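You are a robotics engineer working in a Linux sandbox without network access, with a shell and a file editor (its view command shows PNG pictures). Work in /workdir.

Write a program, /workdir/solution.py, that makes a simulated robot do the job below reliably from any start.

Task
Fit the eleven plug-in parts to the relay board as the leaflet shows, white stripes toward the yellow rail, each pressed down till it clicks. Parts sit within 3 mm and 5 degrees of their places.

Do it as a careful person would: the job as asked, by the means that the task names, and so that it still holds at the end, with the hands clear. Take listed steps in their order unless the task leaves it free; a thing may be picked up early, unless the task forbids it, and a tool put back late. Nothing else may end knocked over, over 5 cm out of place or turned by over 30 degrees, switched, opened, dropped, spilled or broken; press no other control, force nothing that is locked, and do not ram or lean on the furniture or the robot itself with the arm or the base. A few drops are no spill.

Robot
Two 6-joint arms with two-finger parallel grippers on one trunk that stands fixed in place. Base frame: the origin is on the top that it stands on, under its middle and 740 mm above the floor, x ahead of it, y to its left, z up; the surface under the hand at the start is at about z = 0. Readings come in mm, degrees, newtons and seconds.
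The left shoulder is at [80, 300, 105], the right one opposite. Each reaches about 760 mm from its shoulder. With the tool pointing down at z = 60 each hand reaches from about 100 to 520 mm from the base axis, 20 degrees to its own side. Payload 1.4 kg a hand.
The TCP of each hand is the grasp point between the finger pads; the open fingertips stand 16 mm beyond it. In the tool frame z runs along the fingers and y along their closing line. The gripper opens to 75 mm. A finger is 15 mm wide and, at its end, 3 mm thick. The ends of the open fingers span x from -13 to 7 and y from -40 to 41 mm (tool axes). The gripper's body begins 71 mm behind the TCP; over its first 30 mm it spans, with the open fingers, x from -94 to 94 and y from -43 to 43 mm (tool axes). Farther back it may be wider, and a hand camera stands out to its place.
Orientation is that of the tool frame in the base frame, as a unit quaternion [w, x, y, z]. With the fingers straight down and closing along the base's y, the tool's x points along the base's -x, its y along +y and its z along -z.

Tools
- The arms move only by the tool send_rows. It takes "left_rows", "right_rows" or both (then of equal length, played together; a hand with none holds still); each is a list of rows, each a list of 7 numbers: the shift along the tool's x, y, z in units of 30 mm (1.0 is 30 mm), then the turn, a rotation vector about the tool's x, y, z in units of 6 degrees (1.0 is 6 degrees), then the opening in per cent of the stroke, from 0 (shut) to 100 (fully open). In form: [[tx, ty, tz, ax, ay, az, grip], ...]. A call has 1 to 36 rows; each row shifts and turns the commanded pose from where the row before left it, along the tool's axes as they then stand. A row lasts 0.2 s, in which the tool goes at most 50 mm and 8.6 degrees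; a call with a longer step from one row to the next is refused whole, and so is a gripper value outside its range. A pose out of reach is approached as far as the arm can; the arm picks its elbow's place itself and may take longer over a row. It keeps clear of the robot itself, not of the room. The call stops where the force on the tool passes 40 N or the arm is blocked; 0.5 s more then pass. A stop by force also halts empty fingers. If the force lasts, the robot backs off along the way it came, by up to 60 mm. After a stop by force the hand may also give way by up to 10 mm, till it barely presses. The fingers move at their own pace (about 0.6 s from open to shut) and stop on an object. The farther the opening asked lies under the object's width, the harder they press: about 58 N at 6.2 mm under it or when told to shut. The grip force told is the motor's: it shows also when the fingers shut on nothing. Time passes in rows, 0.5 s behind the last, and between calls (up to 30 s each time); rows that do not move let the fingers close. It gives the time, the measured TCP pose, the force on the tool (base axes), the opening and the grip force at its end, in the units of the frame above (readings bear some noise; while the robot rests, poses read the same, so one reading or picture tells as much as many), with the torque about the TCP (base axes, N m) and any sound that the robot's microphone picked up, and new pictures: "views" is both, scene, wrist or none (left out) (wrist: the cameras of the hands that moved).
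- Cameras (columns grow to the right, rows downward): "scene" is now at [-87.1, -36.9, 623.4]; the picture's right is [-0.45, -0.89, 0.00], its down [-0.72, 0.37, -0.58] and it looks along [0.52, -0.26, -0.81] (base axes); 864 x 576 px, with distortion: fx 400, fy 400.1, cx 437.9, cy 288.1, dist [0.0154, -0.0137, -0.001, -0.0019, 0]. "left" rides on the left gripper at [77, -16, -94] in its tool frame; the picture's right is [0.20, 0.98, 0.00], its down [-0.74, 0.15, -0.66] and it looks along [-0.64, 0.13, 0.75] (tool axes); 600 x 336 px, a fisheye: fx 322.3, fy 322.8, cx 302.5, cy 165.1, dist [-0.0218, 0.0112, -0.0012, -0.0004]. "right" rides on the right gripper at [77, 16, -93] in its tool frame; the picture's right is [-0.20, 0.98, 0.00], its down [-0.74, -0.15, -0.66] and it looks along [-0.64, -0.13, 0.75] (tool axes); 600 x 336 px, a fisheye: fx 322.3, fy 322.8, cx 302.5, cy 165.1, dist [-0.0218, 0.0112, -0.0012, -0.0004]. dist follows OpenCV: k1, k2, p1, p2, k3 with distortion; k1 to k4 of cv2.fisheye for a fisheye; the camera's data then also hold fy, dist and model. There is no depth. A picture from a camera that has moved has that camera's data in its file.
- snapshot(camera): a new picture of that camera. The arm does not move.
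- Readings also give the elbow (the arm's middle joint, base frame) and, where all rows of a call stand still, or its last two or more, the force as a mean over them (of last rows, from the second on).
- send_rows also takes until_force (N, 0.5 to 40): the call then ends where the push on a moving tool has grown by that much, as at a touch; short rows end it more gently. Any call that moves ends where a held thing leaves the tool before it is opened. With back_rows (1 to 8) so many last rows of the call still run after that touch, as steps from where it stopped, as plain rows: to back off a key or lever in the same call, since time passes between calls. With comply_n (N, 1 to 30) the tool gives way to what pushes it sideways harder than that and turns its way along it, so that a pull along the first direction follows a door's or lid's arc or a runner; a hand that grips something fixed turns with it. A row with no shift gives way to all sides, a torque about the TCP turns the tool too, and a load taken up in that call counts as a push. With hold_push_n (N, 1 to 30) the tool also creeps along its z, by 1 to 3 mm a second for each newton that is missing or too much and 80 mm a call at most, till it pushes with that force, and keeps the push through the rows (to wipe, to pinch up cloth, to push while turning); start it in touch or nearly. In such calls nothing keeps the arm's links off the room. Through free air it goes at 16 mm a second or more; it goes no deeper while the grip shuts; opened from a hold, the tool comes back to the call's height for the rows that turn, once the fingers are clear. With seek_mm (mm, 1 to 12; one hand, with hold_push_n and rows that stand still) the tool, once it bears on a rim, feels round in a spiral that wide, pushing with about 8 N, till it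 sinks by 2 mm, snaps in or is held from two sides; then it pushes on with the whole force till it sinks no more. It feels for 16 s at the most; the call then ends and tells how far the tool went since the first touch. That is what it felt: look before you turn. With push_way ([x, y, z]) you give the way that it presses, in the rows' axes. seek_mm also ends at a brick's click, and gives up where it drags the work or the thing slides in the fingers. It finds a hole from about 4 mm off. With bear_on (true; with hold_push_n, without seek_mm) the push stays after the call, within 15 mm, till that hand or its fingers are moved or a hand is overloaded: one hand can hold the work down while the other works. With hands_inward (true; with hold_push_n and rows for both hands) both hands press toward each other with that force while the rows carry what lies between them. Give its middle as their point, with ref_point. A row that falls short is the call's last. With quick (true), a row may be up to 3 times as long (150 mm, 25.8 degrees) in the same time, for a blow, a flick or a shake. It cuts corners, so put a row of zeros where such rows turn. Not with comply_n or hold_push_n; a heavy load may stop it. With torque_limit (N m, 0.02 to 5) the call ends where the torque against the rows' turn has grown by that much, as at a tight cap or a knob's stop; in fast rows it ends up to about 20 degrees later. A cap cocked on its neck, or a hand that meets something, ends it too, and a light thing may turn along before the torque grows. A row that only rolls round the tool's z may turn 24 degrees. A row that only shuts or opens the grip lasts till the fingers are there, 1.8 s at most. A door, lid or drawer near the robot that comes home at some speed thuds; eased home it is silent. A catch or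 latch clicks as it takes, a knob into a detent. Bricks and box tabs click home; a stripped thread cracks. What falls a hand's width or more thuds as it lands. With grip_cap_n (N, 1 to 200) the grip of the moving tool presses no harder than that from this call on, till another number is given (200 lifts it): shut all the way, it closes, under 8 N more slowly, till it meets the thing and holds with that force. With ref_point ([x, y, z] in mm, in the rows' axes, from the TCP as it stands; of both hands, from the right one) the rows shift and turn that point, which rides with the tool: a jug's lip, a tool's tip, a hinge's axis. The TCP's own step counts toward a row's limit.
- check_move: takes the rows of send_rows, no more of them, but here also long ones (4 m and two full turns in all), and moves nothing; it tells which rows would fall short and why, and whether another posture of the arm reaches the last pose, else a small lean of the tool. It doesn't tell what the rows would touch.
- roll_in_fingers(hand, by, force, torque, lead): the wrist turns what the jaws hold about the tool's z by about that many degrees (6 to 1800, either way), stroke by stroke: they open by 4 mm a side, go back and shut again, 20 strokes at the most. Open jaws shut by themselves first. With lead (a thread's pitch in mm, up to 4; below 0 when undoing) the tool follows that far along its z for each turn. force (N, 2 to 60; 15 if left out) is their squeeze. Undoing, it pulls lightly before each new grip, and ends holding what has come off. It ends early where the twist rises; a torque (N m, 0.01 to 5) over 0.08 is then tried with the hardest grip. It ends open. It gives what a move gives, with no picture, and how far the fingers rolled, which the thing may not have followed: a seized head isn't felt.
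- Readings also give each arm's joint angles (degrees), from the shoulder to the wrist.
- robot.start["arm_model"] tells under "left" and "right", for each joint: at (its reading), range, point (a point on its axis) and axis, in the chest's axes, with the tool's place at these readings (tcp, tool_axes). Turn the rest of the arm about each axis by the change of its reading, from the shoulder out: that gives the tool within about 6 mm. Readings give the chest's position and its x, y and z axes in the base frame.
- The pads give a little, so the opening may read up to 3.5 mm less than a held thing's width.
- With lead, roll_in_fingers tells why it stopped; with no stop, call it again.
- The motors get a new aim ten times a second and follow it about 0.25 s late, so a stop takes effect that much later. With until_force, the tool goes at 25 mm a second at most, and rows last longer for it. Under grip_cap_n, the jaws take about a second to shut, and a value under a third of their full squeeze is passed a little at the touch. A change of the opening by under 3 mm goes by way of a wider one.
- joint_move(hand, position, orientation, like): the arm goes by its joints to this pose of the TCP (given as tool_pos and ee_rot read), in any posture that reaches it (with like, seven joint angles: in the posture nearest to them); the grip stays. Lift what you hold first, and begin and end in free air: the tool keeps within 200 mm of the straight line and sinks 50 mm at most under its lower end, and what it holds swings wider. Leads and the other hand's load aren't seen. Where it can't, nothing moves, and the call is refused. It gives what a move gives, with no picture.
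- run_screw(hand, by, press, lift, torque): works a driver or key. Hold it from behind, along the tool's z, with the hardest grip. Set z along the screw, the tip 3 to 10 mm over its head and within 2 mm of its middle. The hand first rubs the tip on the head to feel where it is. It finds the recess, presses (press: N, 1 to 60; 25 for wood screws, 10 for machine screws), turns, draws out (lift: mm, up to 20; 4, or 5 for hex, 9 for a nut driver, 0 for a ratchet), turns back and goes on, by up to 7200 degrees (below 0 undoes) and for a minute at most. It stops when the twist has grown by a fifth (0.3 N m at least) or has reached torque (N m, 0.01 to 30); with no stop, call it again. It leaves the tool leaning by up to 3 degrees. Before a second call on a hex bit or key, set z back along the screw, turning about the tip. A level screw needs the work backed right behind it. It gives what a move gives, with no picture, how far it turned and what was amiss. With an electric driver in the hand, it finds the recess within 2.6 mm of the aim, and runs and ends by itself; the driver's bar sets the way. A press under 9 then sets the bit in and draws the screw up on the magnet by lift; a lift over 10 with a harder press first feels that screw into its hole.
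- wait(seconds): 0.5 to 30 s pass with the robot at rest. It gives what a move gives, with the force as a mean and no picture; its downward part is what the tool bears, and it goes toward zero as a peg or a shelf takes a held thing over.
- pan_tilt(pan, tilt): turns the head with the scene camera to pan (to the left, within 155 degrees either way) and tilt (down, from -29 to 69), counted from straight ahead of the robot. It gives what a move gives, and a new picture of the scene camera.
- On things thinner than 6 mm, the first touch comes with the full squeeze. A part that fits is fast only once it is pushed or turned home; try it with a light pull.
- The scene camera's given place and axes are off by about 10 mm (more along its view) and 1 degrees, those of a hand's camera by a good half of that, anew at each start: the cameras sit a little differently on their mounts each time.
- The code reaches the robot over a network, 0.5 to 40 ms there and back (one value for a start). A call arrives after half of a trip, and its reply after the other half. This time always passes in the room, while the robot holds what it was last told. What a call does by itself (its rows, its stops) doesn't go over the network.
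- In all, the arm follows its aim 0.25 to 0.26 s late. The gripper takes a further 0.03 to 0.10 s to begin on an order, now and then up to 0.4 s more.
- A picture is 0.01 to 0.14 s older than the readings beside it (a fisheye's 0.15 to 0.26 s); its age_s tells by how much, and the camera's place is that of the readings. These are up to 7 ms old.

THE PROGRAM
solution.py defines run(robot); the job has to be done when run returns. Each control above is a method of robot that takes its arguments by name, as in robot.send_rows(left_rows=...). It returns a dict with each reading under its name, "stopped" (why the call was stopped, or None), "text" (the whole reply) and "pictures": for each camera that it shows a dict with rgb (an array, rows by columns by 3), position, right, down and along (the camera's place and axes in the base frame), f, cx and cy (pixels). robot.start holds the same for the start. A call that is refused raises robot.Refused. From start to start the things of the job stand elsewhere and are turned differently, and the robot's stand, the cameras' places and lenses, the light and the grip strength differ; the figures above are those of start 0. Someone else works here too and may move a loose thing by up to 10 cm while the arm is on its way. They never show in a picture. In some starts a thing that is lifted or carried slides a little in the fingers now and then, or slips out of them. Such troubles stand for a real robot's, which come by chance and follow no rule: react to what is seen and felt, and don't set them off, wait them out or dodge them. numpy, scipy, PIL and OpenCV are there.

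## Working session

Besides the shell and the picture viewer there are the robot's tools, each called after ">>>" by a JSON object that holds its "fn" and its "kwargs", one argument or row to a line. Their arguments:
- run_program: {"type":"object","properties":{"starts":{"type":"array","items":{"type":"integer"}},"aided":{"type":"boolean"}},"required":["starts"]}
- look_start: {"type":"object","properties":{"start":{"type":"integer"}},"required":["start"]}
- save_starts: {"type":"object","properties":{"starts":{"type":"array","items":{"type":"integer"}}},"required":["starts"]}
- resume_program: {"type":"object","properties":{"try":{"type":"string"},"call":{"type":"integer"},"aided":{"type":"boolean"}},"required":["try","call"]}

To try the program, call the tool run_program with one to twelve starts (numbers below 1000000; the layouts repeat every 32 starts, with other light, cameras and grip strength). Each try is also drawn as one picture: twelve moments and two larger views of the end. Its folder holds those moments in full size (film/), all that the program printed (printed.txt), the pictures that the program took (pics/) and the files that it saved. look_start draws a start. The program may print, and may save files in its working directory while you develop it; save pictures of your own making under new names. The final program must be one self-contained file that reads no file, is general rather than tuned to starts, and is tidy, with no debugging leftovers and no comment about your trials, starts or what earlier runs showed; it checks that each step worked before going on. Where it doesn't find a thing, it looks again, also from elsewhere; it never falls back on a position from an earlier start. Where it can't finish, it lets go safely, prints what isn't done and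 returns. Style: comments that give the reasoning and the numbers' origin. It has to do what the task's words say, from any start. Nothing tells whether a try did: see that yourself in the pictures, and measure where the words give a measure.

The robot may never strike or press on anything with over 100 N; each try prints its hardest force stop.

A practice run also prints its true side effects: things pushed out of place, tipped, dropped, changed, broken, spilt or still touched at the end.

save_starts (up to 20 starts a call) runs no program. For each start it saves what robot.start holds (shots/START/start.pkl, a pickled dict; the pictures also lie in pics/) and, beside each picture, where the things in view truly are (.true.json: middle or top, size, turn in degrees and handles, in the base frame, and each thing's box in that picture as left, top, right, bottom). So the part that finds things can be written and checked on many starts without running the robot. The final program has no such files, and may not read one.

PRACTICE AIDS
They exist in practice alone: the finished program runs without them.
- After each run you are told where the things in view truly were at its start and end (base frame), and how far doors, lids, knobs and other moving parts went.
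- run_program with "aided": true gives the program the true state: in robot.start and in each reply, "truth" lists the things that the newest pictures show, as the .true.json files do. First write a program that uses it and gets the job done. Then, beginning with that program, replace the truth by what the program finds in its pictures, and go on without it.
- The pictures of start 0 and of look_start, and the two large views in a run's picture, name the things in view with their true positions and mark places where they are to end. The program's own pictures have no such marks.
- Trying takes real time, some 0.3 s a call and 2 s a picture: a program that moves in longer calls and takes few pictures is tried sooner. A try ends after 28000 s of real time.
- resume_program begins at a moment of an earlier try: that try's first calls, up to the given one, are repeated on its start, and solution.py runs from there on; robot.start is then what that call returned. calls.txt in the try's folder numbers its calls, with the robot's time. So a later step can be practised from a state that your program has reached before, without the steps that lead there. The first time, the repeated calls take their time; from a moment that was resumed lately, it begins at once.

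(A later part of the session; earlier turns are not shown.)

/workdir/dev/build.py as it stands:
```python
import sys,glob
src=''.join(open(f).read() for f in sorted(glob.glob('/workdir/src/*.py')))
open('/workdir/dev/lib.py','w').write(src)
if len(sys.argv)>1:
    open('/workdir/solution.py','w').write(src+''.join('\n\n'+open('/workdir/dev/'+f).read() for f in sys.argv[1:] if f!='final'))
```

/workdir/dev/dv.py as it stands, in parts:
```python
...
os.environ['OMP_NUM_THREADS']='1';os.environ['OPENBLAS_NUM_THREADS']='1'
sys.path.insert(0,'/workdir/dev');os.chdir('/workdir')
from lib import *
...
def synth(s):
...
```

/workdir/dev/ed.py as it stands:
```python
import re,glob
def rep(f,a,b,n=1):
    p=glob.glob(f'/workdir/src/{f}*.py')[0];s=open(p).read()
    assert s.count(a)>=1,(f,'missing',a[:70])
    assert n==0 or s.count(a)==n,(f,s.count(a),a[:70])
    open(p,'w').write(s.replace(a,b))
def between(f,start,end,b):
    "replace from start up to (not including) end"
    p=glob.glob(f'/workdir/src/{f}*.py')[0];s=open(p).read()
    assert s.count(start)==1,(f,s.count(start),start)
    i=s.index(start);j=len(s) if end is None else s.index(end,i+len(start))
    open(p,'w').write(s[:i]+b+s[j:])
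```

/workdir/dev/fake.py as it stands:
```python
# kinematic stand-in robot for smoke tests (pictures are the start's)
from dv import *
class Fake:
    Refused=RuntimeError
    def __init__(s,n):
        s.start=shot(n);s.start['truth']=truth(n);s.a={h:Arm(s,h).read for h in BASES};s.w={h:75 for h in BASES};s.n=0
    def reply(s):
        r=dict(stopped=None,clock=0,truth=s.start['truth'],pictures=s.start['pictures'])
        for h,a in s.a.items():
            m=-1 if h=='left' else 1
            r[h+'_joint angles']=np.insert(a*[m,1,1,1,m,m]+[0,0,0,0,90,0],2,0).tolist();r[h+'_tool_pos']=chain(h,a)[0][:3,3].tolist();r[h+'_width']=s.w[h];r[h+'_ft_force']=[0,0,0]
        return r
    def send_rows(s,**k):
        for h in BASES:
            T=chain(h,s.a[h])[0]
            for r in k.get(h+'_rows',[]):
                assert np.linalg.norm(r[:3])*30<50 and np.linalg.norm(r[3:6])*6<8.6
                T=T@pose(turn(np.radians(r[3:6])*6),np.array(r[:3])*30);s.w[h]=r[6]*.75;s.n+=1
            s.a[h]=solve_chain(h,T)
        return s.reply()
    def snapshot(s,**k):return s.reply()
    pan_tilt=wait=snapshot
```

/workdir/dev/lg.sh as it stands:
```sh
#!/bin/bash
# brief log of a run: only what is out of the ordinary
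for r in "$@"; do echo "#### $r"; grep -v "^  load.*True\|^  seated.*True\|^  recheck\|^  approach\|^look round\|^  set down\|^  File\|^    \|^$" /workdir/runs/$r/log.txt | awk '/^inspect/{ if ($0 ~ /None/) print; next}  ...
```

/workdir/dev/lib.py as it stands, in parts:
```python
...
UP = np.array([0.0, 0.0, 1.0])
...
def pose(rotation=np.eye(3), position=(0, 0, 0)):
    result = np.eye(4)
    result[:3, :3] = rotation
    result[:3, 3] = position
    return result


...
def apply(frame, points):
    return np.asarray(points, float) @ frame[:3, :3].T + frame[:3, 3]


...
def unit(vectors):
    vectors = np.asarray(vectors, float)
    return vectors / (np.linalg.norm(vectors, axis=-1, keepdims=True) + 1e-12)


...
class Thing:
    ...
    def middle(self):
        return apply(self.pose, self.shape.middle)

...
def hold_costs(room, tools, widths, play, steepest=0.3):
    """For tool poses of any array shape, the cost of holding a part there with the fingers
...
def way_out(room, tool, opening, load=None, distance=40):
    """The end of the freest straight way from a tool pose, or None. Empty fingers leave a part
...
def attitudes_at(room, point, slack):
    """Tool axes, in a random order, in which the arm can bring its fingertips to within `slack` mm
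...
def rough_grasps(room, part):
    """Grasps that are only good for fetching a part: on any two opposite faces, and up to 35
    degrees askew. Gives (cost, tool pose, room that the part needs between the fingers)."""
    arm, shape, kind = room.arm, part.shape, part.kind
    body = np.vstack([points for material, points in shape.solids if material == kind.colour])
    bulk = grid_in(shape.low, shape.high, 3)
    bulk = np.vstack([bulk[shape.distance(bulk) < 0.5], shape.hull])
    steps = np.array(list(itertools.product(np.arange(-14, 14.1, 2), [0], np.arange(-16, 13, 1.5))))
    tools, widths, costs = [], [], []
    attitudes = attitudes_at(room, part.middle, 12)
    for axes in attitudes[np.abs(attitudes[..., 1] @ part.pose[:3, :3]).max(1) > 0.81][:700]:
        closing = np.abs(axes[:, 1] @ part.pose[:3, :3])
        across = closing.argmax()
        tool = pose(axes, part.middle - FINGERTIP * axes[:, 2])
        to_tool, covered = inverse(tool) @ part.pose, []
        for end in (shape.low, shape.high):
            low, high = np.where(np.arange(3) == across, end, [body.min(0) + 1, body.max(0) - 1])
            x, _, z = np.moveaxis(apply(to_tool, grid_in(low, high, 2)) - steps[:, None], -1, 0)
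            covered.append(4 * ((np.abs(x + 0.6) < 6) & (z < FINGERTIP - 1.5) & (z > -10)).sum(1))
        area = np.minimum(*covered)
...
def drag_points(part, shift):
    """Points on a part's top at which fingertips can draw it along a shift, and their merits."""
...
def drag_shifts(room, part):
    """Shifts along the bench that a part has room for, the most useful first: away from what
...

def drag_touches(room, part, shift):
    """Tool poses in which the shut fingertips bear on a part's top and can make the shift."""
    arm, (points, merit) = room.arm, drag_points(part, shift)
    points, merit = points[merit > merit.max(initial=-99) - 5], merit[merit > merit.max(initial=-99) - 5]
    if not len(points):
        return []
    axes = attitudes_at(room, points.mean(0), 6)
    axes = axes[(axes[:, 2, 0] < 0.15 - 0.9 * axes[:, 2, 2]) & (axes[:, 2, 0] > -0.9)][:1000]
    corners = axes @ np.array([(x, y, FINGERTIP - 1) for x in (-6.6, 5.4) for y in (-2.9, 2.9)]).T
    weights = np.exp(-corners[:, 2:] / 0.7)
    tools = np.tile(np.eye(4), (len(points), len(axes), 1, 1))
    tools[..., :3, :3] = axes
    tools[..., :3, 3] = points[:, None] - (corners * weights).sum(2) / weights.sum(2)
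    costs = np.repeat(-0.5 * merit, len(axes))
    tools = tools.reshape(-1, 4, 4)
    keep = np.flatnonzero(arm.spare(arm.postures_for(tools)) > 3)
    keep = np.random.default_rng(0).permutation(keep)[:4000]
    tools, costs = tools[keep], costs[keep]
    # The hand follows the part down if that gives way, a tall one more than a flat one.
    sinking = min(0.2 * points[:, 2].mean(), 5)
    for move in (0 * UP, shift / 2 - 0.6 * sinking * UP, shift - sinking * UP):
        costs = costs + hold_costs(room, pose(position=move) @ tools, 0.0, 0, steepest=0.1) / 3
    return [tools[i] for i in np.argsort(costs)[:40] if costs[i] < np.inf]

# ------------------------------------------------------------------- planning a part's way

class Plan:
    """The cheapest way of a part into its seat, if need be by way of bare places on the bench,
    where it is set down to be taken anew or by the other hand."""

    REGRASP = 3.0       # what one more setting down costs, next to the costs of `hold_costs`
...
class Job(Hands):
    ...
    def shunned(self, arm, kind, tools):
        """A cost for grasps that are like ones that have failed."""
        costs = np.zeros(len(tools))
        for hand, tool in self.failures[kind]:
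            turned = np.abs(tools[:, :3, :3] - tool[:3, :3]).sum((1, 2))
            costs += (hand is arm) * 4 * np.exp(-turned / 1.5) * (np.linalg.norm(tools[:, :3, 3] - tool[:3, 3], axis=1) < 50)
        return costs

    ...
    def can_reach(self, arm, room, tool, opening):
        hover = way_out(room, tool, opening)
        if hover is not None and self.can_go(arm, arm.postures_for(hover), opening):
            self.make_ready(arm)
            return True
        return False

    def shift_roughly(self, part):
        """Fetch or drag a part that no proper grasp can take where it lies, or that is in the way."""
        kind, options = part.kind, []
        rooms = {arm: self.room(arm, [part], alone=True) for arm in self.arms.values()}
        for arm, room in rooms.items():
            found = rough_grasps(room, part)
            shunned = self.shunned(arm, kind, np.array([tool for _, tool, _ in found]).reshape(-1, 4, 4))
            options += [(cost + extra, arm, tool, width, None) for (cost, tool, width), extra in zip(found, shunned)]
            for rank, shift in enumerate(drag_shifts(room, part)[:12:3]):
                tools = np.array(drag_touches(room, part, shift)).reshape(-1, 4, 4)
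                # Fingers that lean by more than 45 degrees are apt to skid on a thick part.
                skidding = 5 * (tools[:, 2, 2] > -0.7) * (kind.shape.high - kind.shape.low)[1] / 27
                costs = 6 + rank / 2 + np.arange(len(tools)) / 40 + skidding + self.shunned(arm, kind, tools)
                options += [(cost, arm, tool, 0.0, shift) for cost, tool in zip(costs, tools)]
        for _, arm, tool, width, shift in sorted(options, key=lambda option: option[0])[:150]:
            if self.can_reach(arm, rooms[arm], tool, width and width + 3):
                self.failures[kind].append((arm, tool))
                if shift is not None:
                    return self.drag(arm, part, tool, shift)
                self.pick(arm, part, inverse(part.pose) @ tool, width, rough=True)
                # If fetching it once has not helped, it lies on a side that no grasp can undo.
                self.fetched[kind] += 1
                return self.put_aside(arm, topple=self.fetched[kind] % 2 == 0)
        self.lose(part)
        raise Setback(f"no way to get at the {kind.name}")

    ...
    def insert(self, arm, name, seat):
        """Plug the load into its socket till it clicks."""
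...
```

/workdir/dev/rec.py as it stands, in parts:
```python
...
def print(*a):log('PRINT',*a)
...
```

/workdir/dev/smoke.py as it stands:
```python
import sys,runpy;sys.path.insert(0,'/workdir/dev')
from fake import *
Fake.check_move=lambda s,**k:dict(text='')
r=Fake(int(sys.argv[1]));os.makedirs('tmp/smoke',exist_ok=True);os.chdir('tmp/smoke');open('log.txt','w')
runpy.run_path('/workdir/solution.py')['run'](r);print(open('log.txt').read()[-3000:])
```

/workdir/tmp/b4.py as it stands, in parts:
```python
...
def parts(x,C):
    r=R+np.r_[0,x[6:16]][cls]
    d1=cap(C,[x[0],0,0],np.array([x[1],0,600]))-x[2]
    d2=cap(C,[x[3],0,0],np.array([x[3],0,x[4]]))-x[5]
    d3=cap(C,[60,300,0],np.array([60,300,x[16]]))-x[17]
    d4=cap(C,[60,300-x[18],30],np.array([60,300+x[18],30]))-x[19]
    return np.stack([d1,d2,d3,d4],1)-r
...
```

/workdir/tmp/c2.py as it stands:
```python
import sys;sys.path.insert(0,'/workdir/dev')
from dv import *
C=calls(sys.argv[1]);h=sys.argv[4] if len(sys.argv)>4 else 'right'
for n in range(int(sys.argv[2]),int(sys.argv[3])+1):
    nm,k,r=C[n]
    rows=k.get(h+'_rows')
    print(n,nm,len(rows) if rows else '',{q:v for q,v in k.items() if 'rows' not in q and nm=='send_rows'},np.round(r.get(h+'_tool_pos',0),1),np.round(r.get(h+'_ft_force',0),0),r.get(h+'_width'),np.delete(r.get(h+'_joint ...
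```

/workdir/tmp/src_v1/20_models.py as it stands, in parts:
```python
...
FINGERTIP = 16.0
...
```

```bash
cd /workdir; export OMP_NUM_THREADS=1 OPENBLAS_NUM_THREADS=1; grep -n -A8 "^FINGER_SECTIONS" src/20_models.py; cat > tmp/ed1.py <<'EOF'
import sys;sys.path.insert(0,'/workdir/dev')
from ed import *
rep('72','''    attitudes = attitudes_at(room, part.middle, 12)
    for axes in attitudes[np.abs(attitudes[..., 1] @ part.pose[:3, :3]).max(1) > 0.81][:700]:
''','''    attitudes = attitudes_at(room, part.middle, 14)
    lines = attitudes[..., 1]
    for axes in attitudes[(np.abs(lines @ part.pose[:3, :3]).max(1) > 0.81) & (np.abs(lines[:, 2]) < 0.7)][:400]:
''')
between('72','''def drag_touches(''',None,'''def drag_touches(room, part, shift):
    """Costs and tool poses in which the shut fingers can draw a part along a shift: with their
    tips on its top, or reaching 7 mm over its far edge."""
    points, merit = drag_points(part, shift)
    if not len(points):
        return []
    way, offsets = unit(shift), points - part.middle
    farthest = np.argmin(offsets @ way + 99 * (np.abs(np.cross(offsets, way)[:, 2]) > 5))
    edge = part.middle + (offsets[farthest] @ way - 3) * way + offsets[farthest, 2] * UP
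    good = merit > merit.max() - 5
    tools, costs = [], []
    for places, flaws, overhang in ((points[good], merit.max() - merit[good], 0), (edge[None], np.zeros(1), 7)):
        axes = attitudes_at(room, places.mean(0), 6 - overhang)
        axes = axes[(axes[:, 2, 0] < 0.15 - 0.9 * axes[:, 2, 2]) & (axes[:, 2, 0] > -0.9)]
        axes = axes[axes[..., 2] @ way < -0.6] if overhang else axes
        axes = axes[:4000 // len(places)]
        corners = axes @ np.array([(x, y, FINGERTIP - 1 - overhang) for x in (-6.6, 5.4) for y in (-2.9, 2.9)]).T
        weights = np.exp(-corners[:, 2:] / 0.7)
        tools += [pose(rotation, place - touch) for place in places
                  for rotation, touch in zip(axes, (corners * weights).sum(2) / weights.sum(2))]
        # Tips that lean by more than 45 degrees skid on the heavier parts.
        skidding = (axes[:, 2, 2] > -0.7) * (not overhang) * np.prod(part.shape.high - part.shape.low) / 5000
        costs += list((0.5 * flaws[:, None] + skidding).ravel())
    tools = np.array(tools).reshape(-1, 4, 4)
    # The hand follows the part down if that gives way, a tall one more than a flat one.
    sinking = min(0.2 * edge[2], 5)
    for move in (0 * UP, shift / 2 - 0.6 * sinking * UP, shift - sinking * UP):
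        costs = costs + hold_costs(room, pose(position=move) @ tools, 0.0, 0, steepest=0.1) / 3
    return [(costs[i], tools[i]) for i in np.argsort(costs)[:40] if costs[i] < np.inf]
''')
between('82','''        for arm, room in rooms.items():
            found = rough_grasps(room, part)''','''            if self.can_reach(arm, rooms[arm], tool, width and''','''        for arm, room in rooms.items():
            options += [(cost, arm, tool, width, None) for cost, tool, width in rough_grasps(room, part)]
            for rank, shift in enumerate(drag_shifts(room, part)[:12:3]):
                options += [(4 + rank / 2 + cost, arm, tool, 0.0, shift) for cost, tool in drag_touches(room, part, shift)]
        options.sort(key=lambda option: option[0] + self.shunned(option[1], kind, option[2][None])[0])
        for _, arm, tool, width, shift in options[:150]:
''')
EOF
python3 tmp/ed1.py && python3 dev/build.py rec.py; cat > tmp/d7.py <<'EOF'
import sys;sys.path.insert(0,'/workdir/dev')
from dv import *
for s in (21,18,29,16,10,30,27,25,19,22,15,2):
    c=synth(s);arm=c.arms['right']
    for p in c.parts:
        r=np.linalg.norm((p.middle-arm.base)[:2])
        if r>700 and p.middle[1]<0:
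            room=c.room(arm,[p],alone=True);t=time.time();G=rough_grasps(room,p)
            print(s,p.kind.name,int(r),'rough',len(G),G and ('%.1f'%G[0][0],G[0][1][:3,2],G[0][1][:3,0],G[0][2]),'%.1f'%(time.time()-t))
            t=time.time();S=drag_shifts(room,p)
            for sh in S[:12:3]:
                D=drag_touches(room,p,sh);print('    ',sh,len(D),D and ('%.1f'%(4+D[0][0]),apply(D[0][1],(0,0,16))-p.middle,D[0][1][:3,2],D[0][1][:3,0]),sum(way_out(room,t[1],0) is not None for t in D[:10]))
            print('   t',time.time()-t)
EOF
python3 tmp/d7.py
```

```text
59:FINGER_SECTIONS = [(13.9, -6.6, 5.4, 0, 2.9), (-13.2, -29.6, 5.7, 0.8, 7.5),
60-                   (-50.8, -63.6, 5.8, 3.2, 23.2), (-64.3, -63.6, 4.9, 3.2, 24.1)]
61-FINGERTIP = 16.0
62-
63-
64-@functools.lru_cache(None)
65-def finger_shape(opening):
66-    solids = []
67-    for side in (-1, 1):
21 yellow fuse 756 rough 0 [] 0.0
     [-65.   0.   0.] 0 [] 0
     [-45.   0.   0.] 9 ('8.4', array([-2.4 ,  0.27,  6.58]), array([ 0.85,  0.21, -0.48]), array([ 0.17, -0.98, -0.13])) 9
     [-62.79 -16.82   0.  ] 24 ('8.3', array([-2.4 ,  8.24,  6.64]), array([ 0.85,  0.21, -0.48]), array([ 0.17, -0.98, -0.13])) 10
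     [-31.82 -31.82   0.  ] 19 ('8.5', array([-6.18, -8.32,  6.8 ]), array([ 0.85, -0.18, -0.5 ]), array([ 0.12,  0.98, -0.14])) 10
   t 4.80772066116333
18 processor module 745 rough 0 [] 0.1
     [-62.79 -16.82   0.  ] 40 ('5.6', array([21.16, -2.83, 11.48]), array([ 0.9 , -0.25, -0.37]), array([ 0.15,  0.95, -0.26])) 10
     [-56.29 -32.5    0.  ] 40 ('5.7', array([21.73,  1.9 , 11.06]), array([ 0.9 , -0.24, -0.37]), array([ 0.18,  0.97, -0.18])) 10
     [-45.96  45.96   0.  ] 40 ('5.3', array([ 20.31, -19.59,  12.12]), array([ 0.92, -0.26, -0.29]), array([ 0.2 ,  0.95, -0.24])) 10
     [-31.82 -31.82   0.  ] 40 ('5.4', array([23.1 , 18.07, 10.23]), array([ 0.91,  0.16, -0.38]), array([ 0.15, -0.99, -0.05])) 10
   t 6.1131391525268555
18 6-way terminal block 732 rough 0 [] 0.5
     [-30.   0.   0.] 40 ('5.2', array([22.94,  4.74, 12.43]), array([ 0.89,  0.12, -0.45]), array([ 0.07, -0.99, -0.12])) 10
     [-56.29 -32.5    0.  ] 40 ('5.1', array([20.4 , 11.93, 12.53]), array([ 0.89,  0.13, -0.45]), array([ 0.08, -0.99, -0.12])) 10
     [-32.5   56.29   0.  ] 40 ('5.1', array([ 11.23, -16.76,  12.99]), array([ 0.8 , -0.4 , -0.45]), array([ 0.35,  0.92, -0.2 ])) 10
     [-16.82  62.79   0.  ] 40 ('5.0', array([  7.17, -15.95,  12.35]), array([ 0.72, -0.51, -0.46]), array([ 0.53,  0.84, -0.12])) 10
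   t 6.263371229171753
29 blue relay 744 rough 0 [] 0.1
     [-45.96  45.96   0.  ] 40 ('5.2', array([ 16.5 , -16.44,  19.12]), array([ 0.85, -0.38, -0.37]), array([ 0.37,  0.92, -0.1 ])) 10
     [-45.96 -45.96   0.  ] 40 ('5.2', array([16.97, 13.56, 19.02]), array([ 0.92,  0.15, -0.37]), array([ 0.12, -0.99, -0.1 ])) 10
     [-21.21  21.21   0.  ] 40 ('5.2', array([ 16.5 , -16.44,  19.12]), array([ 0.85, -0.38, -0.37]), array([ 0.37,  0.92, -0.1 ])) 10
     [-31.82 -31.82   0.  ] 40 ('5.2', array([16.97, 13.56, 19.02]), array([ 0.92,  0.15, -0.37]), array([ 0.12, -0.99, -0.1 ])) 10
   t 6.447372913360596
16 blue relay 736 rough 92 ('5.0', array([ 0.81, -0.31, -0.5 ]), array([-0.17,  0.69, -0.71]), np.float64(32.0)) 0.7
     [-62.79  16.82   0.  ] 40 ('5.1', array([22.29, -6.38, 13.21]), array([ 0.92, -0.07, -0.38]), array([-0.06, -1.  ,  0.03])) 10
     [-45.96  45.96   0.  ] 40 ('5.1', array([18.75, -7.93, 13.26]), array([ 0.85, -0.32, -0.42]), array([0.4 , 0.91, 0.1 ])) 10
     [-45.   0.   0.] 40 ('5.1', array([23.53, -0.99, 13.21]), array([ 0.87, -0.32, -0.38]), array([0.35, 0.93, 0.03])) 10
     [-31.82  31.82   0.  ] 40 ('5.1', array([ 17.35, -14.16,  13.26]), array([ 0.91, -0.07, -0.42]), array([-0.03, -0.99,  0.1 ])) 10
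   t 5.453694105148315
10 processor module 733 rough 0 [] 0.3
     [-56.29 -32.5    0.  ] 40 ('5.8', array([23.75, 17.09, 10.26]), array([ 0.73,  0.58, -0.37]), array([ 0.6 , -0.79, -0.05])) 10
     [-31.82 -31.82   0.  ] 40 ('5.7', array([25.57, 14.07, 12.6 ]), array([ 0.94,  0.24, -0.26]), array([-0.31,  0.9 , -0.3 ])) 10
     [-15.   -25.98   0.  ] 40 ('5.4', array([19.78, 16.63, 11.29]), array([ 0.92,  0.24, -0.3 ]), array([-0.29,  0.95, -0.13])) 10
     [-11.65 -43.47   0.  ] 40 ('10.1', array([ 4.96, 10.1 , 13.18]), array([ 0.88,  0.09, -0.46]), array([-0.18,  0.97, -0.15])) 10
   t 6.987166881561279
30 yellow fuse 731 rough 0 [] 0.1
     [-45.96  45.96   0.  ] 40 ('6.7', array([6.  , 0.44, 6.41]), array([ 0.82,  0.16, -0.55]), array([ 0.1 , -0.98, -0.15])) 10
     [-56.29  32.5    0.  ] 40 ('6.7', array([6.48, 0.64, 5.98]), array([ 0.82,  0.04, -0.57]), array([-0.01, -1.  , -0.07])) 10
     [-32.5  -56.29   0.  ] 40 ('6.6', array([ 2.95, -0.79,  6.51]), array([ 0.76, -0.35, -0.55]), array([ 0.32,  0.94, -0.15])) 10
     [-15.    25.98   0.  ] 40 ('6.1', array([ 14.18, -19.99,   4.2 ]), array([ 0.79, -0.37, -0.48]), array([ 0.21,  0.91, -0.35])) 10
   t 5.275827407836914
27 blue relay 726 rough 300 ('4.2', array([ 0.85, -0.25, -0.46]), array([-0.19,  0.67, -0.72]), np.float64(36.0)) 1.6
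     [-62.79  16.82   0.  ] 40 ('5.1', array([22.36,  1.07, 18.53]), array([ 0.88,  0.14, -0.45]), array([ 0.1 , -0.99, -0.12])) 10
     [-43.47  11.65   0.  ] 40 ('5.0', array([23.05, -8.04, 18.39]), array([ 0.89,  0.01, -0.46]), array([ 0.06, -0.99,  0.09])) 10
     [-45.96  45.96   0.  ] 40 ('5.0', array([17.47, -6.9 , 18.09]), array([ 0.89,  0.  , -0.46]), array([-0.03, -1.  , -0.06])) 10
     [-62.79 -16.82   0.  ] 40 ('5.0', array([22.11, -0.53, 18.39]), array([ 0.89,  0.02, -0.46]), array([ 0.07, -0.99,  0.09])) 10
   t 8.614496946334839
25 processor module 718 rough 0 [] 1.0
     [-45.96 -45.96   0.  ] 40 ('4.9', array([22.95, 18.47,  8.97]), array([ 0.84,  0.13, -0.52]), array([ 0.12, -0.99, -0.07])) 10
     [-56.29 -32.5    0.  ] 40 ('5.0', array([25.32, 14.91,  9.59]), array([ 0.87,  0.12, -0.48]), array([ 0.07, -0.99, -0.13])) 10
     [-38.97 -22.5    0.  ] 40 ('5.0', array([25.32, 14.91,  9.59]), array([ 0.87,  0.12, -0.48]), array([ 0.07, -0.99, -0.13])) 10
     [-28.98  -7.76   0.  ] 40 ('5.0', array([26.09, -1.88,  9.59]), array([ 0.78, -0.39, -0.48]), array([ 0.38,  0.92, -0.13])) 10
   t 6.342634439468384
19 blue relay 716 rough 300 ('4.5', array([ 0.71, -0.53, -0.46]), array([ 0.01,  0.66, -0.75]), np.float64(40.0)) 2.1
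     [-45.96 -45.96   0.  ] 40 ('4.9', array([18.19, 10.73, 17.03]), array([ 0.82,  0.12, -0.55]), array([ 0.14, -0.99, -0.  ])) 10
     [-38.97 -22.5    0.  ] 40 ('4.9', array([20.29,  2.87, 17.54]), array([ 0.85, -0.02, -0.53]), array([ 0.03, -1.  ,  0.08])) 10
     [-32.5  -56.29   0.  ] 40 ('4.9', array([14.37, 18.81, 17.89]), array([ 0.81,  0.25, -0.53]), array([ 0.2 , -0.97, -0.15])) 10
     [-22.5  -38.97   0.  ] 40 ('4.9', array([14.37, 18.81, 17.89]), array([ 0.81,  0.25, -0.53]), array([ 0.2 , -0.97, -0.15])) 10
   t 7.466840505599976
22 processor module 715 rough 300 ('3.7', array([ 0.74, -0.36, -0.57]), array([-0.28,  0.6 , -0.75]), np.float64(32.0)) 1.8
     [-62.79  16.82   0.  ] 40 ('5.0', array([ 26.77, -12.67,   9.88]), array([ 0.81, -0.38, -0.46]), array([ 0.35,  0.93, -0.14])) 10
     [-45.   0.   0.] 40 ('5.0', array([27.13, -7.14,  9.88]), array([ 0.81, -0.37, -0.46]), array([ 0.35,  0.93, -0.14])) 10
     [-43.47  11.65   0.  ] 40 ('5.0', array([ 26.77, -12.67,   9.88]), array([ 0.81, -0.38, -0.46]), array([ 0.35,  0.93, -0.14])) 10
     [-38.97 -22.5    0.  ] 40 ('4.9', array([20.59,  7.05, 10.98]), array([ 0.83,  0.03, -0.55]), array([ 0.04, -1.  , -0.  ])) 10
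   t 6.208309888839722
15 yellow fuse 711 rough 0 [] 0.2
     [-56.29 -32.5    0.  ] 40 ('4.9', array([17.06,  8.95,  1.56]), array([ 0.8 ,  0.08, -0.59]), array([ 0.04, -1.  , -0.09])) 10
     [-28.98  -7.76   0.  ] 40 ('4.9', array([15.66, -0.81,  1.14]), array([ 0.74, -0.3 , -0.6 ]), array([ 0.37,  0.93, -0.01])) 10
     [-25.98 -15.     0.  ] 40 ('4.9', array([17.06,  8.95,  1.56]), array([ 0.8 ,  0.08, -0.59]), array([ 0.04, -1.  , -0.09])) 10
     [-32.5  -56.29   0.  ] 40 ('5.2', array([14.22, 20.77,  3.01]), array([ 0.78,  0.34, -0.53]), array([ 0.26, -0.94, -0.23])) 10
   t 5.634188652038574
2 6-way terminal block 707 rough 119 ('4.9', array([ 0.82,  0.07, -0.57]), array([-0.57,  0.21, -0.79]), np.float64(22.0)) 1.7
     [-62.79 -16.82   0.  ] 40 ('4.8', array([23.61,  1.3 , 11.03]), array([ 0.82,  0.08, -0.57]), array([ 0.14, -0.99,  0.07])) 10
     [-43.47 -11.65   0.  ] 40 ('4.8', array([23.61,  1.3 , 11.03]), array([ 0.82,  0.08, -0.57]), array([ 0.14, -0.99,  0.07])) 10
     [-28.98  -7.76   0.  ] 40 ('4.8', array([23.61,  1.3 , 11.03]), array([ 0.82,  0.08, -0.57]), array([ 0.14, -0.99,  0.07])) 10
     [-43.47  11.65   0.  ] 40 ('4.8', array([22.6 , -6.52, 11.13]), array([ 0.82,  0.07, -0.57]), array([ 0.13, -0.99,  0.07])) 10
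   t 7.59240460395813
```

```bash
cd /workdir; export OMP_NUM_THREADS=1 OPENBLAS_NUM_THREADS=1; python3 - <<'EOF'
import sys;sys.path.insert(0,'/workdir/dev')
from ed import *
rep('72','axes[:4000 // len(places)]','axes[:min(8000 // len(places), 1500)]')
EOF
python3 dev/build.py rec.py; rm -rf tmp/smoke; timeout 100 python3 dev/smoke.py 29 | tail -5
```

```text
 X 112 45 calibrate the right hand's camera cannot make out the board
PRINT setback at getting ready: the right hand's camera cannot make out the board
PRINT not fitted: BZ1 (buzzer), U1 (processor module), F1 (red fuse), F2 (yellow fuse), K1 (blue relay), K2 (orange relay), K3 (orange relay), K4 (blue relay), X1 (3-way terminal block), X2 (6-way terminal block), X3 (4-way terminal block)
== end cpu 52
```

>>> {"fn": "run_program", "kwargs": {
  "starts": [29,18,21],
  "aided": true
}}

```text
start 29: the program ran to its end; ended at 1166 s after 622 calls; force stops 0; side effects: none; picture: runs/033_start29/film.png
truly, at the start (base frame, mm): blue relay middle [311.0, 138.0, 19.0], turned -52.0 degrees; orange relay middle [125.0, 104.0, 19.0], turned -169.0 degrees; orange relay middle [125.0, -145.0, 19.0], turned 134.0 degrees; blue relay middle [798.0, -397.0, 19.0], turned 25.0 degrees; red fuse middle [210.0, 146.0, 5.0], turned -39.0 degrees; yellow fuse middle [411.0, -328.0, 5.0], turned -139.0 degrees; processor module middle [437.0, -396.0, 13.0], turned -119.0 degrees; plug-in buzzer middle [366.0, 80.0, 16.0], turned 27.0 degrees; three-way terminal block middle [483.0, -370.0, 13.0], turned 165.0 degrees; six-way terminal block middle [337.0, -298.0, 13.0], turned -171.0 degrees; four-way terminal block middle [234.0, 177.0, 13.0], turned -76.0 degrees; kitting block middle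 [633.0, -385.0, 6.0], turned -45.0 degrees; kitting block middle [251.0, -4.0, 6.0], turned -45.0 degrees; leaflet middle [646.0, -33.0, 133.0], turned -34.0 degrees
truly, at the end (base frame, mm): blue relay middle [422.0, -96.0, 45.0], turned -45.0 degrees; orange relay middle [493.0, -166.0, 45.0], turned -45.0 degrees; orange relay middle [457.0, -131.0, 45.0], turned -45.0 degrees; blue relay middle [528.0, -202.0, 45.0], turned -45.0 degrees; red fuse middle [385.0, -132.0, 40.0], turned 135.0 degrees; yellow fuse middle [425.0, -172.0, 40.0], turned 135.0 degrees; processor module middle [470.0, -217.0, 39.0], turned -44.0 degrees; plug-in buzzer middle [510.0, -265.0, 41.0], turned -46.0 degrees; three-way terminal block middle [349.0, -168.0, 39.0], turned -45.0 degrees; six-way terminal block middle [392.0, -211.0, 39.0], turned -45.0 degrees; four-way terminal block middle [437.0, -256.0, 39.0], turned -45.0 degrees

start 18: the program ran to its end; ended at 1894 s after 975 calls; force stops 0; side effects: none; picture: runs/033_start18/film.png
truly, at the start (base frame, mm): blue relay middle [319.0, -268.0, 19.0], turned -178.0 degrees; orange relay middle [356.0, 6.0, 19.0], turned 81.0 degrees; orange relay middle [299.0, -132.0, 23.0], turned -15.0 degrees; blue relay middle [452.0, -433.0, 19.0], turned 151.0 degrees; red fuse middle [205.0, 137.0, 5.0], turned -151.0 degrees; yellow fuse middle [641.0, -206.0, 5.0], turned 170.0 degrees; processor module middle [805.0, -292.0, 13.0], turned 87.0 degrees; plug-in buzzer middle [138.0, 44.0, 16.0], turned -160.0 degrees; three-way terminal block middle [579.0, -496.0, 13.0], turned -151.0 degrees; six-way terminal block middle [783.0, -418.0, 13.0], turned -6.0 degrees; four-way terminal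 block middle [189.0, -122.0, 8.0], turned 152.0 degrees; kitting block middle [633.0, -385.0, 6.0], turned -45.0 degrees; kitting block middle [223.0, -12.0, 6.0], turned -43.0 degrees; leaflet middle [666.0, 15.0, 133.0], turned -39.0 degrees
truly, at the end (base frame, mm): blue relay middle [528.0, -202.0, 45.0], turned -45.0 degrees; orange relay middle [493.0, -166.0, 45.0], turned -45.0 degrees; orange relay middle [458.0, -131.0, 45.0], turned -45.0 degrees; blue relay middle [422.0, -95.0, 45.0], turned -45.0 degrees; red fuse middle [385.0, -132.0, 40.0], turned 135.0 degrees; yellow fuse middle [425.0, -172.0, 40.0], turned 135.0 degrees; processor module middle [470.0, -217.0, 39.0], turned -45.0 degrees; plug-in buzzer middle [510.0, -265.0, 41.0], turned -45.0 degrees; three-way terminal block middle [349.0, -168.0, 39.0], turned -45.0 degrees; six-way terminal block middle [392.0, -211.0, 39.0], turned -46.0 degrees; four-way terminal block middle [437.0, -256.0, 39.0], turned -45.0 degrees

start 21: the program ran to its end; ended at 1934 s after 895 calls; force stops 0; side effects: none; picture: runs/033_start21/film.png
truly, at the start (base frame, mm): blue relay middle [96.0, 69.0, 19.0], turned 105.0 degrees; orange relay middle [297.0, 203.0, 19.0], turned 127.0 degrees; orange relay middle [420.0, -14.0, 19.0], turned -173.0 degrees; blue relay middle [399.0, -325.0, 19.0], turned -124.0 degrees; red fuse middle [312.0, -88.0, 7.0], turned 101.0 degrees; yellow fuse middle [815.0, -344.0, 5.0], turned -99.0 degrees; processor module middle [644.0, -249.0, 13.0], turned -153.0 degrees; plug-in buzzer middle [431.0, 91.0, 16.0], turned -169.0 degrees; three-way terminal block middle [448.0, -435.0, 13.0], turned -16.0 degrees; six-way terminal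 block middle [575.0, -295.0, 8.0], turned 101.0 degrees; four-way terminal block middle [252.0, -322.0, 13.0], turned -114.0 degrees; kitting block middle [633.0, -385.0, 6.0], turned -45.0 degrees; kitting block middle [251.0, -4.0, 6.0], turned -45.0 degrees; leaflet middle [695.0, -79.0, 133.0], turned -41.0 degrees
truly, at the end (base frame, mm): blue relay middle [528.0, -201.0, 45.0], turned -45.0 degrees; orange relay middle [493.0, -166.0, 45.0], turned -45.0 degrees; orange relay middle [457.0, -131.0, 45.0], turned -45.0 degrees; blue relay middle [422.0, -95.0, 45.0], turned -45.0 degrees; red fuse middle [386.0, -132.0, 40.0], turned 135.0 degrees; yellow fuse middle [425.0, -172.0, 40.0], turned 135.0 degrees; processor module middle [470.0, -217.0, 39.0], turned -45.0 degrees; plug-in buzzer middle [510.0, -265.0, 41.0], turned -45.0 degrees; three-way terminal block middle [349.0, -168.0, 39.0], turned -45.0 degrees; six-way terminal block middle [392.0, -211.0, 39.0], turned -45.0 degrees; four-way terminal block middle [437.0, -256.0, 39.0], turned -45.0 degrees
```

```bash
cd /workdir; dev/lg.sh 033_start29 033_start18 033_start21
```

```text
#### 033_start29
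calibrated right 7 pic 13 [1. 5. 1. 1. 1. 1. 2.] [-9.6 10.5 
BZ1 c33 t84 calibrated left 5 pic 22 [0. 0. 3. 1. 2.] [-3.2  9.7 -3.6  0
pr 
U1 c87 t196 pr 
F1 c135 t275 pr pr 
F2 c200 t402 pr pr 
K1 c258 t501 pr 
K2 c299 t584 pr 
K3 c333 t643 pr 
K4 c384 t732    ! 401 {'stopped': '7 (right hand): the arm was blocked (hand on something outside); the commanded p'}
   ! 403 {'stopped': '7 (right hand): the arm was blocked (hand on something outside); the commanded p'}
   ! 405 {'stopped': '7 (right hand): the arm was blocked (hand on something outside); the commanded p'}
   ! 407 {'stopped': '7 (right hand): the arm was blocked (hand on something outside); the commanded p'}
  dragged 409 right [-46.  46.   0.] [ 0.9 -
  rough 426 right
  aside 434 {'topple': False} [ 192.5 -128.5   23.1]
pr pr pr 
X1 c518 t1002 pr 
X2 c547 t1043 pr 
X3 c584 t1102 pr PRINT all eleven parts are fitted
end c243 t 
#### 033_start18
calibrated right 7 pic 13 [1. 6. 4. 3. 2. 2. 2.] [-4.6  8.7 
BZ1 c36 t99 pr pr 
U1 c98 t196   dragged 117 right [-62.8  16.8   0. ] [ 0.
  rough 134 right
  aside 143 {'topple': False} [ 127.5 -106.8   12.3]
pr 
F1 c185 t403 calibrated left 5 pic 49 [ 2.  4.  5.  6. 21.] [ 5.2  8.4 -3
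pr PRINT setback at F1: the red fuse cannot go anywhere as it is held
  aside 235 {} [ 261.8 -412.2    5.3]
  rough 256 right
  aside 263 {'topple': False} [ 261.9 -408.6    4.2]
pr 
F2 c301 t652   rough 322 right
  aside 328 {'topple': False} [ 292.3 -325.2   20.5]
  dragged 343 right [-15.  26.   0.] [ 0.4  
  dragged 363 right [-15.  26.   0.] [ 0.5 -
  rough 380 right
   ! 381 {'stopped': '17 (right hand): the held thing left the tool; the commanded pose is now the mea', 'heard': 'thud'}
 X 381 76 put_aside the yellow fuse has slipped out 0.94/0.82/731
PRINT setback at F2: the yellow fuse has slipped out
pr pr 
K1 c445 t1021 pr 
K2 c478 t1074 pr 
K3 c523 t1158 pr 
K4 c559 t1205 pr 
X1 c603 t1270 pr 
X2 c639 t1323   dragged 659 right [-30.   0.   0.] [ 0.8 -
  rough 676 right
  aside 683 {'topple': False} [ 293.  -298.4   16.7]
pr pr pr    ! 762 {'heard': 'pop'}
   ! 769 {'heard': 'pop'}
  shown 772
  push 801 6-way terminal block False 3:2.7 o3:0.2 7:-0.3 12:-0.7 17:-0.9 22:-1.8 27:-6.0 o3:0.3 7:-0.4 12:-0.
  shown 806
  push 834 6-way terminal block False 3:6.9 o3:6.8 7:6.2 12:5.5 o3:1.3 7:-0.3 12:-0.6 17:-1.5 22:-2.1 27:-6.1 
  shown 839
   ! 868 {'heard': 'pop'}
PRINT setback at X2: the 6-way terminal block does not go into X2
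  aside 882 {} [ 289.5 -316.8   13.2]
pr 
X3 c917 t1787 pr pr PRINT all eleven parts are fitted
end c560 t 
#### 033_start21
calibrated right 7 pic 13 [1. 6. 2. 4. 1. 2. 0.] [-6.5  9.1 
BZ1 c36 t100 calibrated left 5 pic 22 [0. 4. 1. 3. 2.] [-4.8 12.2 -5.3 -0
pr pr 
U1 c114 t248   rough 137 right
  aside 143 {'topple': False} [ 160.9 -111.9   13.1]
pr 
F1 c183 t392   rough 197 right
  aside 204 {'topple': False} [ 144.6 -119.5    3.9]
pr 
F2 c241 t520   dragged 263 right [-65.   0.   0.] [ 0.8 -
  dragged 286 right [-46.  46.   0.] [ 0.7  
  dragged 306 right [-46.  46.   0.] [ 0.7 -
  dragged 326 right [-46.  46.   0.] [ 0.5  
  dragged 347 right [-7.8 29.   0. ] [ 0.5  
  dragged 367 right [ -0. -30.   0.] [ 0.5 -
  dragged 389 right [-7.8 29.   0. ] [ 0.5 -
  dragged 407 right [-7.8 29.   0. ] [ 0.6  
  dragged 423 right [ -0. -30.   0.] [ 0.5  
  dragged 443 right [  7.8 -29.    0. ] [ 0.
F2 c443 t1095   rough 461 right
  aside 467 {'topple': False} [138.9 -92.9   4.6]
pr 
K1 c502 t1220 pr 
K2 c540 t1287 pr pr 
K3 c600 t1379 pr 
K4 c643 t1458 pr 
X1 c683 t1534 pr 
X2 c746 t1657   rough 756 right
  aside 764 {'topple': False} [ 154.4 -105.9    7.5]
pr pl pr 
X3 c857 t1870 pr PRINT all eleven parts are fitted
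end c634 t 
```

```bash
cd /workdir; grep -n -A45 "^== X2" runs/033_start18/log.txt | cut -c1-260; python3 tmp/c2.py 033_start18 752 802 | cut -c1-200
```

```text
138:== X2 call 639 pic 124 t 1323 cpu 443
139-inspect 126 green [ 775.2 -422.3   12. ] -> 6-way terminal block [ 782.6 -418.8   13.2] yaw -5 tilt 1 | true six-way t [783.0, -418.0, 13.0] -6.0 0
140-  recheck 127 [ 0.3  1.2 -0.4 -0.2 -0.2  0.6] 0.99/0.82/1126 6-way terminal block [ 782.9 -417.6   12.8] yaw -5 tilt 1 | true six-way t [783.0, -418.0, 13.0] -6.0 0
141-  dragged 659 right [-30.   0.   0.] [ 0.8 -0.4 -0.4] [ 0.4  0.9 -0.2] [-10.7  54.3  73.7  -9.9  12.8  85.1]
142-inspect 129 green [ 746.3 -425.2   13.1] -> 6-way terminal block [ 744.1 -419.7   13.1] yaw -6 tilt 0 | true six-way t [744.0, -419.0, 13.0] -6.0 0
143-  recheck 130 [-0.9  0.   0.5 -0.3  0.1  0.2] 0.88/0.88/607 6-way terminal block [ 743.2 -419.6   13.6] yaw -5 tilt 0 | true six-way t [744.0, -419.0, 13.0] -6.0 0
144-  picked 676 right rough width 14.0 of 26.0 [-4.4  0.1 16.3] [ 0.8 -0.1 -0.6]
145-  approach 681 short 6.5 [-0.9  3.1  8.3]
146-  aside 683 {'topple': False} [ 293.  -298.4   16.7]
147-inspect 134 green [ 293.  -298.4   16.7] -> 6-way terminal block [ 306.9 -304.9    7.1] yaw 58 tilt 90 | true six-way t [307.0, -305.0, 8.0] 58.0 90
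148-  recheck 135 [ 0.5  0.1 -0.4 -0.1  0.2  1. ] 0.98/0.55/1013 6-way terminal block [ 307.4 -304.7    6.7] yaw 59 tilt 90 | true six-way t [307.0, -305.0, 8.0] 58.0 90
149-  picked 703 right  width 29.6 of 30.0 [-0.  -5.  15.4] [-0. -1. -0.]
150-  load 136 True [-0.6 -0.   0.4  0.2 -0.7 -0.2] 0.98/0.42/924 0.98/0.43/924
151-  load 137 True [-0.3  0.   0.1 -0.   0.8  0.5] 0.86/0.52/841 0.86/0.52/845
152-  approach 712 short 4.6 [ 0.5 -1.   5. ]
153-  recheck 138 [ 1.   0.2  1.   0.  -0.  -0.1] 0.96/0.34/946 6-way terminal block [ 268.5 -413.4    8.2] yaw -44 tilt 91 | true six-way t [268.0, -412.0, 8.0] -45.0 90
154-  set down 716
155-  recheck 139 [-0.3  0.8  1.6  0.1 -0.1 -0.1] 0.98/0.58/999 6-way terminal block [ 268.2 -412.7    9.8] yaw -44 tilt 91 | true six-way t [268.0, -412.0, 8.0] -45.0 90
156-  picked 724 right  width 29.2 of 30.0 [-0.  -1.  19.1] [-0.  -0.8 -0.6]
157-  load 140 True [-1.1  0.3 -0.6 -0.1 -0.2  0.6] 0.96/0.83/1004 0.97/0.82/989
158-  load 141 True [-0.5 -0.1  1.   0.2 -2.7  0. ] 0.95/0.92/1000 0.91/0.37/865
159-  approach 733 short 4.9 [ 3.9 -3.5  5.7]
160-  recheck 142 [ 0.   0.2  0.1 -0.4 -0.  -0.1] 0.95/0.89/1104 6-way terminal block [ 299.7 -325.6   13.2] yaw 31 tilt 0 | true six-way t [299.0, -327.0, 13.0] 31.0 0
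161-  set down 737
162-  recheck 143 [ 0.7 -1.2 -0.6  0.4 -0.1  1.2] 1.00/0.77/791 6-way terminal block [ 300.4 -326.8   12.5] yaw 32 tilt 0 | true six-way t [299.0, -327.0, 13.0] 31.0 0
163-  picked 744 right  width 14.2 of 14.2 [ 2.   0.  10.9] [ 0.3  0.  -0.9]
164-  load 144 True [-0.4  0.  -1.1 -0.2 -0.4 -0.7] 0.80/0.64/507 0.79/0.69/515
165-  load 145 True [ 0.3  0.1 -0.2 -0.5 -0.5 -0.1] 0.73/0.24/108 0.71/0.24/110
166-  load 146 True [ 0.1  0.1 -0.2 -0.5 -0.2  0.3] 0.70/0.22/76 0.74/0.19/78
167-  push 761 6-way terminal block True 3:5.5 o3:0.3 7:-1.5 12:-1.8 17:-2.1 22:-2.5! end [-0.4 -0.8 -2.5 -0.5  0.5 -0.2] F [-1.1  0.6 21. ] z [ 0.2 -0.2 -0.9]
168-   ! 762 {'heard': 'pop'}
169-   ! 769 {'heard': 'pop'}
170-  load 147 True [-1.2 -0.1 -0.6 -0.  -0.  -0.1] 0.79/0.43/457 0.79/0.37/424
171-  shown 772
172-  load 148 True [ 0.1 -0.   0.1 -0.1  0.5 -0.1] 0.76/0.22/156 0.76/0.22/157
173-  load 149 True [ 0.   0.1 -0.1 -0.2 -0.3  0.2] 0.65/0.15/69 0.77/0.15/81
174-  push 801 6-way terminal block False 3:2.7 o3:0.2 7:-0.3 12:-0.7 17:-0.9 22:-1.8 27:-6.0 o3:0.3 7:-0.4 12:-0.6 17:-1.1 22:-1.6 27:-6.1 o3:0.6 7:-0.4 12:-0.8 17:-1.2 22:-1.8 27:-6.6 end [-4.3 -0.3 -6.7  1.   0.9 -0.2] F [-1.2  0.7 25.8] z [ 0.2 -0.2 -0.9]
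175-  load 150 True [-0.4 -0.1  0.2  0.5 -0.4  0. ] 0.79/0.43/455 0.77/0.37/438
176-  shown 806
177-  load 151 True [ 0.  -0.  -0.   0.1 -0.2 -0.1] 0.74/0.21/139 0.73/0.22/140
178-  load 152 True [ 0.   0.1 -0.1 -0.1 -0.3  0.3] 0.67/0.16/71 0.81/0.30/89
179-  push 834 6-way terminal block False 3:6.9 o3:6.8 7:6.2 12:5.5 o3:1.3 7:-0.3 12:-0.6 17:-1.5 22:-2.1 27:-6.1 o3:0.3 7:-0.5 12:-0.8 17:-1.0 22:-1.5 27:-5.4 end [-3.4 -1.1 -5.4  0.   1.1 -0. ] F [-0.4 -0.3 26.1] z [ 0.2 -0.2 -1. ]
180-  load 153 True [-0.1 -0.1  0.1  0.2  0.3  0.2] 0.79/0.43/463 0.80/0.44/465
181-  shown 839
182-  load 154 True [ 0.2 -0.   0.1 -0.1  0.5  0.1] 0.75/0.20/138 0.74/0.23/141
183-  load 155 True [ 0.1  0.1 -0.1 -0.  -0.1  0.2] 0.67/0.13/70 0.86/0.27/93
752 snapshot  {} 0 0 None [0 0]   
753 send_rows 2 {} [ 389.5 -208.3   65.3] [-2. -1. -1.] 14.2 [ 16.8  15.  100.   58.8 105.6  62.7]   
754 send_rows 2 {} [ 389.7 -208.2   63.2] [ 0. -1.  0.] 14.2 [ 16.8  15.3 100.1  58.5 105.6  62.4]   
755 send_rows 4 {} [ 389.8 -209.1   59.4] [1. 1. 0.] 14.2 [ 16.6  15.3 100.9  57.6 105.6  62.2]   
756 send_rows 3 {} [ 389.5 -210.3   55.6] [ 0. -1.  2.] 14.2 [ 16.5  15.4 101.7  56.7 105.7  62.4]   
757 send_rows 14 {} [ 390.2 -209.4   50.5] [-0. -2.  0.] 14.1 [ 16.7  16.1 102.1  56.  106.   62.7]   
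758 send_rows 2 {} [ 390.1 -209.8   48.7] [-0.  1.  8.] 14.1 [ 16.7  16.1 102.5  55.5 106.   62.7]   
759 send_rows 2 {} [ 389.7 -209.4   48.4] [-0.  0. 11.] 14.1 [ 16.8  16.2 102.5  55.6 106.1  62.7]   
760 send_rows 2 {} [ 389.3 -209.7   48.1] [-1.  0. 16.] 14.1 [ 16.7  16.3 102.4  55.7 106.   62.7]   
761 send_rows 2 {} [ 388.9 -209.6   47.7] [-1.  1. 21.] 14.2 [ 16.7  16.4 102.4  55.8 106.   62.7]   snap
762 send_rows 3 {} [ 390.3 -209.5   48.9] [ 1. -1.  6.] 14.1 [ 16.8  16.2 102.3  55.6 106.1  62.7]   pop
763 send_rows 2 {} [ 387.5 -210.5   44.1] [-0. -0.  0.] 20.7 [ 16.7  16.4 103.2  55.2 106.1  62.7]   
764 send_rows 1 {} [ 387.5 -211.    43.1] [2. 1. 0.] 20.7 [ 16.6  16.3 103.5  54.8 106.   62.6]   
765 send_rows 4 {} [ 386.8 -210.4   78.7] [-1. -2. -1.] 21.0 [ 16.7  15.2  96.6  63.6 106.   62.6]   
766 send_rows 4 {'until_force': 13} [ 391.5 -208.9   58.1] [1. 0. 1.] 21.0 [ 16.7  16.  100.5  57.7 106.   62.8]   
767 send_rows 2 {'until_force': 13} [ 389.2 -209.9   48.3] [1. 0. 1.] 21.0 [ 16.7  16.  102.7  55.5 106.   62.8]   
768 send_rows 1 {} [ 389.7 -208.5   48.1] [-1.  0.  1.] 14.7 [ 16.8  16.  102.7  55.4 106.   63.1]   snap
769 send_rows 5 {} [ 388.9 -209.8   66.1] [-1. -0. -1.] 14.1 [ 16.6  15.6  99.1  60.1 105.8  62.6]   pop
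770 send_rows 4 {} [ 360.7 -240.    94.1] [ 1.  1. -0.] 14.1 [ 12.8   6.9 103.2  63.7 105.5  58.8]   
771 wait  {} [ 360.7 -240.    94.1] [2. 1. 1.] 14.0 [ 12.8   6.9 103.2  63.7 105.5  58.8]   
772 snapshot  {} 0 0 None [0 0]   
773 send_rows 4 {} [ 385.5 -211.3   79.5] [-2. -2. -1.] 14.0 [ 16.4  14.1  97.9  62.5 105.5  62.4]   
774 wait  {} [ 385.5 -211.3   79.5] [-2. -1. -1.] 14.0 [ 16.4  14.1  97.9  62.5 105.5  62.4]   
775 snapshot  {} 0 0 None [0 0]   
776 send_rows 2 {} [ 394.5 -206.4   71.8] [ 1. -1.  0.] 14.0 [ 16.9  15.3  98.2  59.7 105.8  62.8]   
777 wait  {} [ 394.5 -206.5   71.8] [ 1. -0.  2.] 14.0 [ 16.9  15.3  98.2  59.7 105.8  62.8]   
778 snapshot  {} 0 0 None [0 0]   
779 send_rows 2 {} [ 386.  -208.1   62. ] [ 1. -2.  0.] 14.0 [ 17.2  15.2 100.5  59.  106.2  63. ]   
780 send_rows 2 {} [ 387.7 -208.6   62.1] [ 0. -0. -0.] 14.0 [ 17.   15.2 100.5  58.6 106.2  62.8]   
781 send_rows 2 {} [ 388.7 -209.6   62.7] [-2. -0. -0.] 14.0 [ 16.8  15.3 100.3  58.6 106.   62.6]   
782 send_rows 4 {} [ 392.6 -208.6   60. ] [ 1. -0.  0.] 14.0 [ 16.7  15.6 100.5  57.5 105.9  62.9]   
783 send_rows 3 {} [ 389.1 -208.9   51.7] [ 2. -0.  1.] 14.0 [ 16.8  15.9 102.1  56.3 106.   62.9]   
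784 send_rows 14 {} [ 389.3 -209.    49.2] [0. 0. 1.] 14.0 [ 16.7  16.1 102.4  55.9 105.8  63. ]   
785 send_rows 2 {} [ 388.9 -208.1   48.7] [ 2. -0. 10.] 14.0 [ 16.9  16.1 102.5  55.8 105.9  63.2]   
786 send_rows 2 {} [ 388.6 -208.5   48.3] [ 1.  0. 14.] 14.0 [ 16.8  16.  102.7  55.6 105.7  63.1]   
787 send_rows 2 {} [ 388.2 -208.3   48.2] [-2. -1. 17.] 14.0 [ 16.8  16.3 102.4  55.9 105.7  63.1]   
788 send_rows 2 {} [ 387.5 -208.9   47.2] [-1. -1. 23.] 14.0 [ 16.8  16.3 102.5  56.  105.7  63.1]   
789 send_rows 2 {} [ 384.8 -208.8   43.2] [-0. -2. 25.] 14.0 [ 16.8  16.8 102.9  56.  105.5  63.1]   
790 send_rows 16 {} [ 389.1 -209.3   49.3] [ 1. -0.  1.] 14.0 [ 16.7  16.  102.4  55.8 106.   63. ]   
791 send_rows 2 {} [ 389.  -208.9   48.6] [-1. -1.  8.] 14.0 [ 16.8  15.8 102.9  55.3 105.9  63. ]   
792 send_rows 2 {} [ 388.5 -208.4   48.4] [ 0. -1. 12.] 14.0 [ 16.9  15.8 103.   55.3 105.9  63.1]   
793 send_rows 2 {} [ 388.4 -209.3   47.9] [-1.  1. 17.] 14.0 [ 16.7  15.9 103.   55.4 105.7  63. ]   
794 send_rows 2 {} [ 387.8 -209.7   47.4] [-1. -1. 21.] 14.0 [ 16.6  15.9 103.   55.5 105.7  63. ]   
795 send_rows 2 {} [ 385.  -210.5   43.1] [ 1. -0. 24.] 14.0 [ 16.5  16.4 103.4  55.5 105.4  62.9]   
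796 send_rows 16 {} [ 389.2 -210.    49.5] [ 1.  1. -0.] 14.0 [ 16.4  15.6 102.9  55.3 105.4  62.7]   
797 send_rows 2 {} [ 389.  -209.9   48.5] [-2. -0.  6.] 14.0 [ 16.3  15.3 103.6  54.6 105.2  62.6]   
798 send_rows 2 {} [ 388.5 -209.7   48.1] [-2. -1. 12.] 14.0 [ 16.3  15.2 103.8  54.4 105.1  62.6]   
799 send_rows 2 {} [ 388.  -209.    47.7] [-1. -1. 17.] 14.0 [ 16.4  15.2 103.8  54.4 104.9  62.6]   
800 send_rows 2 {} [ 387.3 -209.8   47.2] [ 0.  1. 22.] 14.0 [ 16.2  15.3 103.9  54.4 104.9  62.6]   
801 send_rows 2 {} [ 384.6 -210.    42.5] [-1.  1. 26.] 14.0 [ 16.2  15.9 104.2  54.6 104.7  62.6]   
802 send_rows 2 {} [ 389.3 -209.6   49. ] [1. 1. 4.] 14.0 [ 16.2  15.1 103.8  54.3 104.8  62.5]   
```

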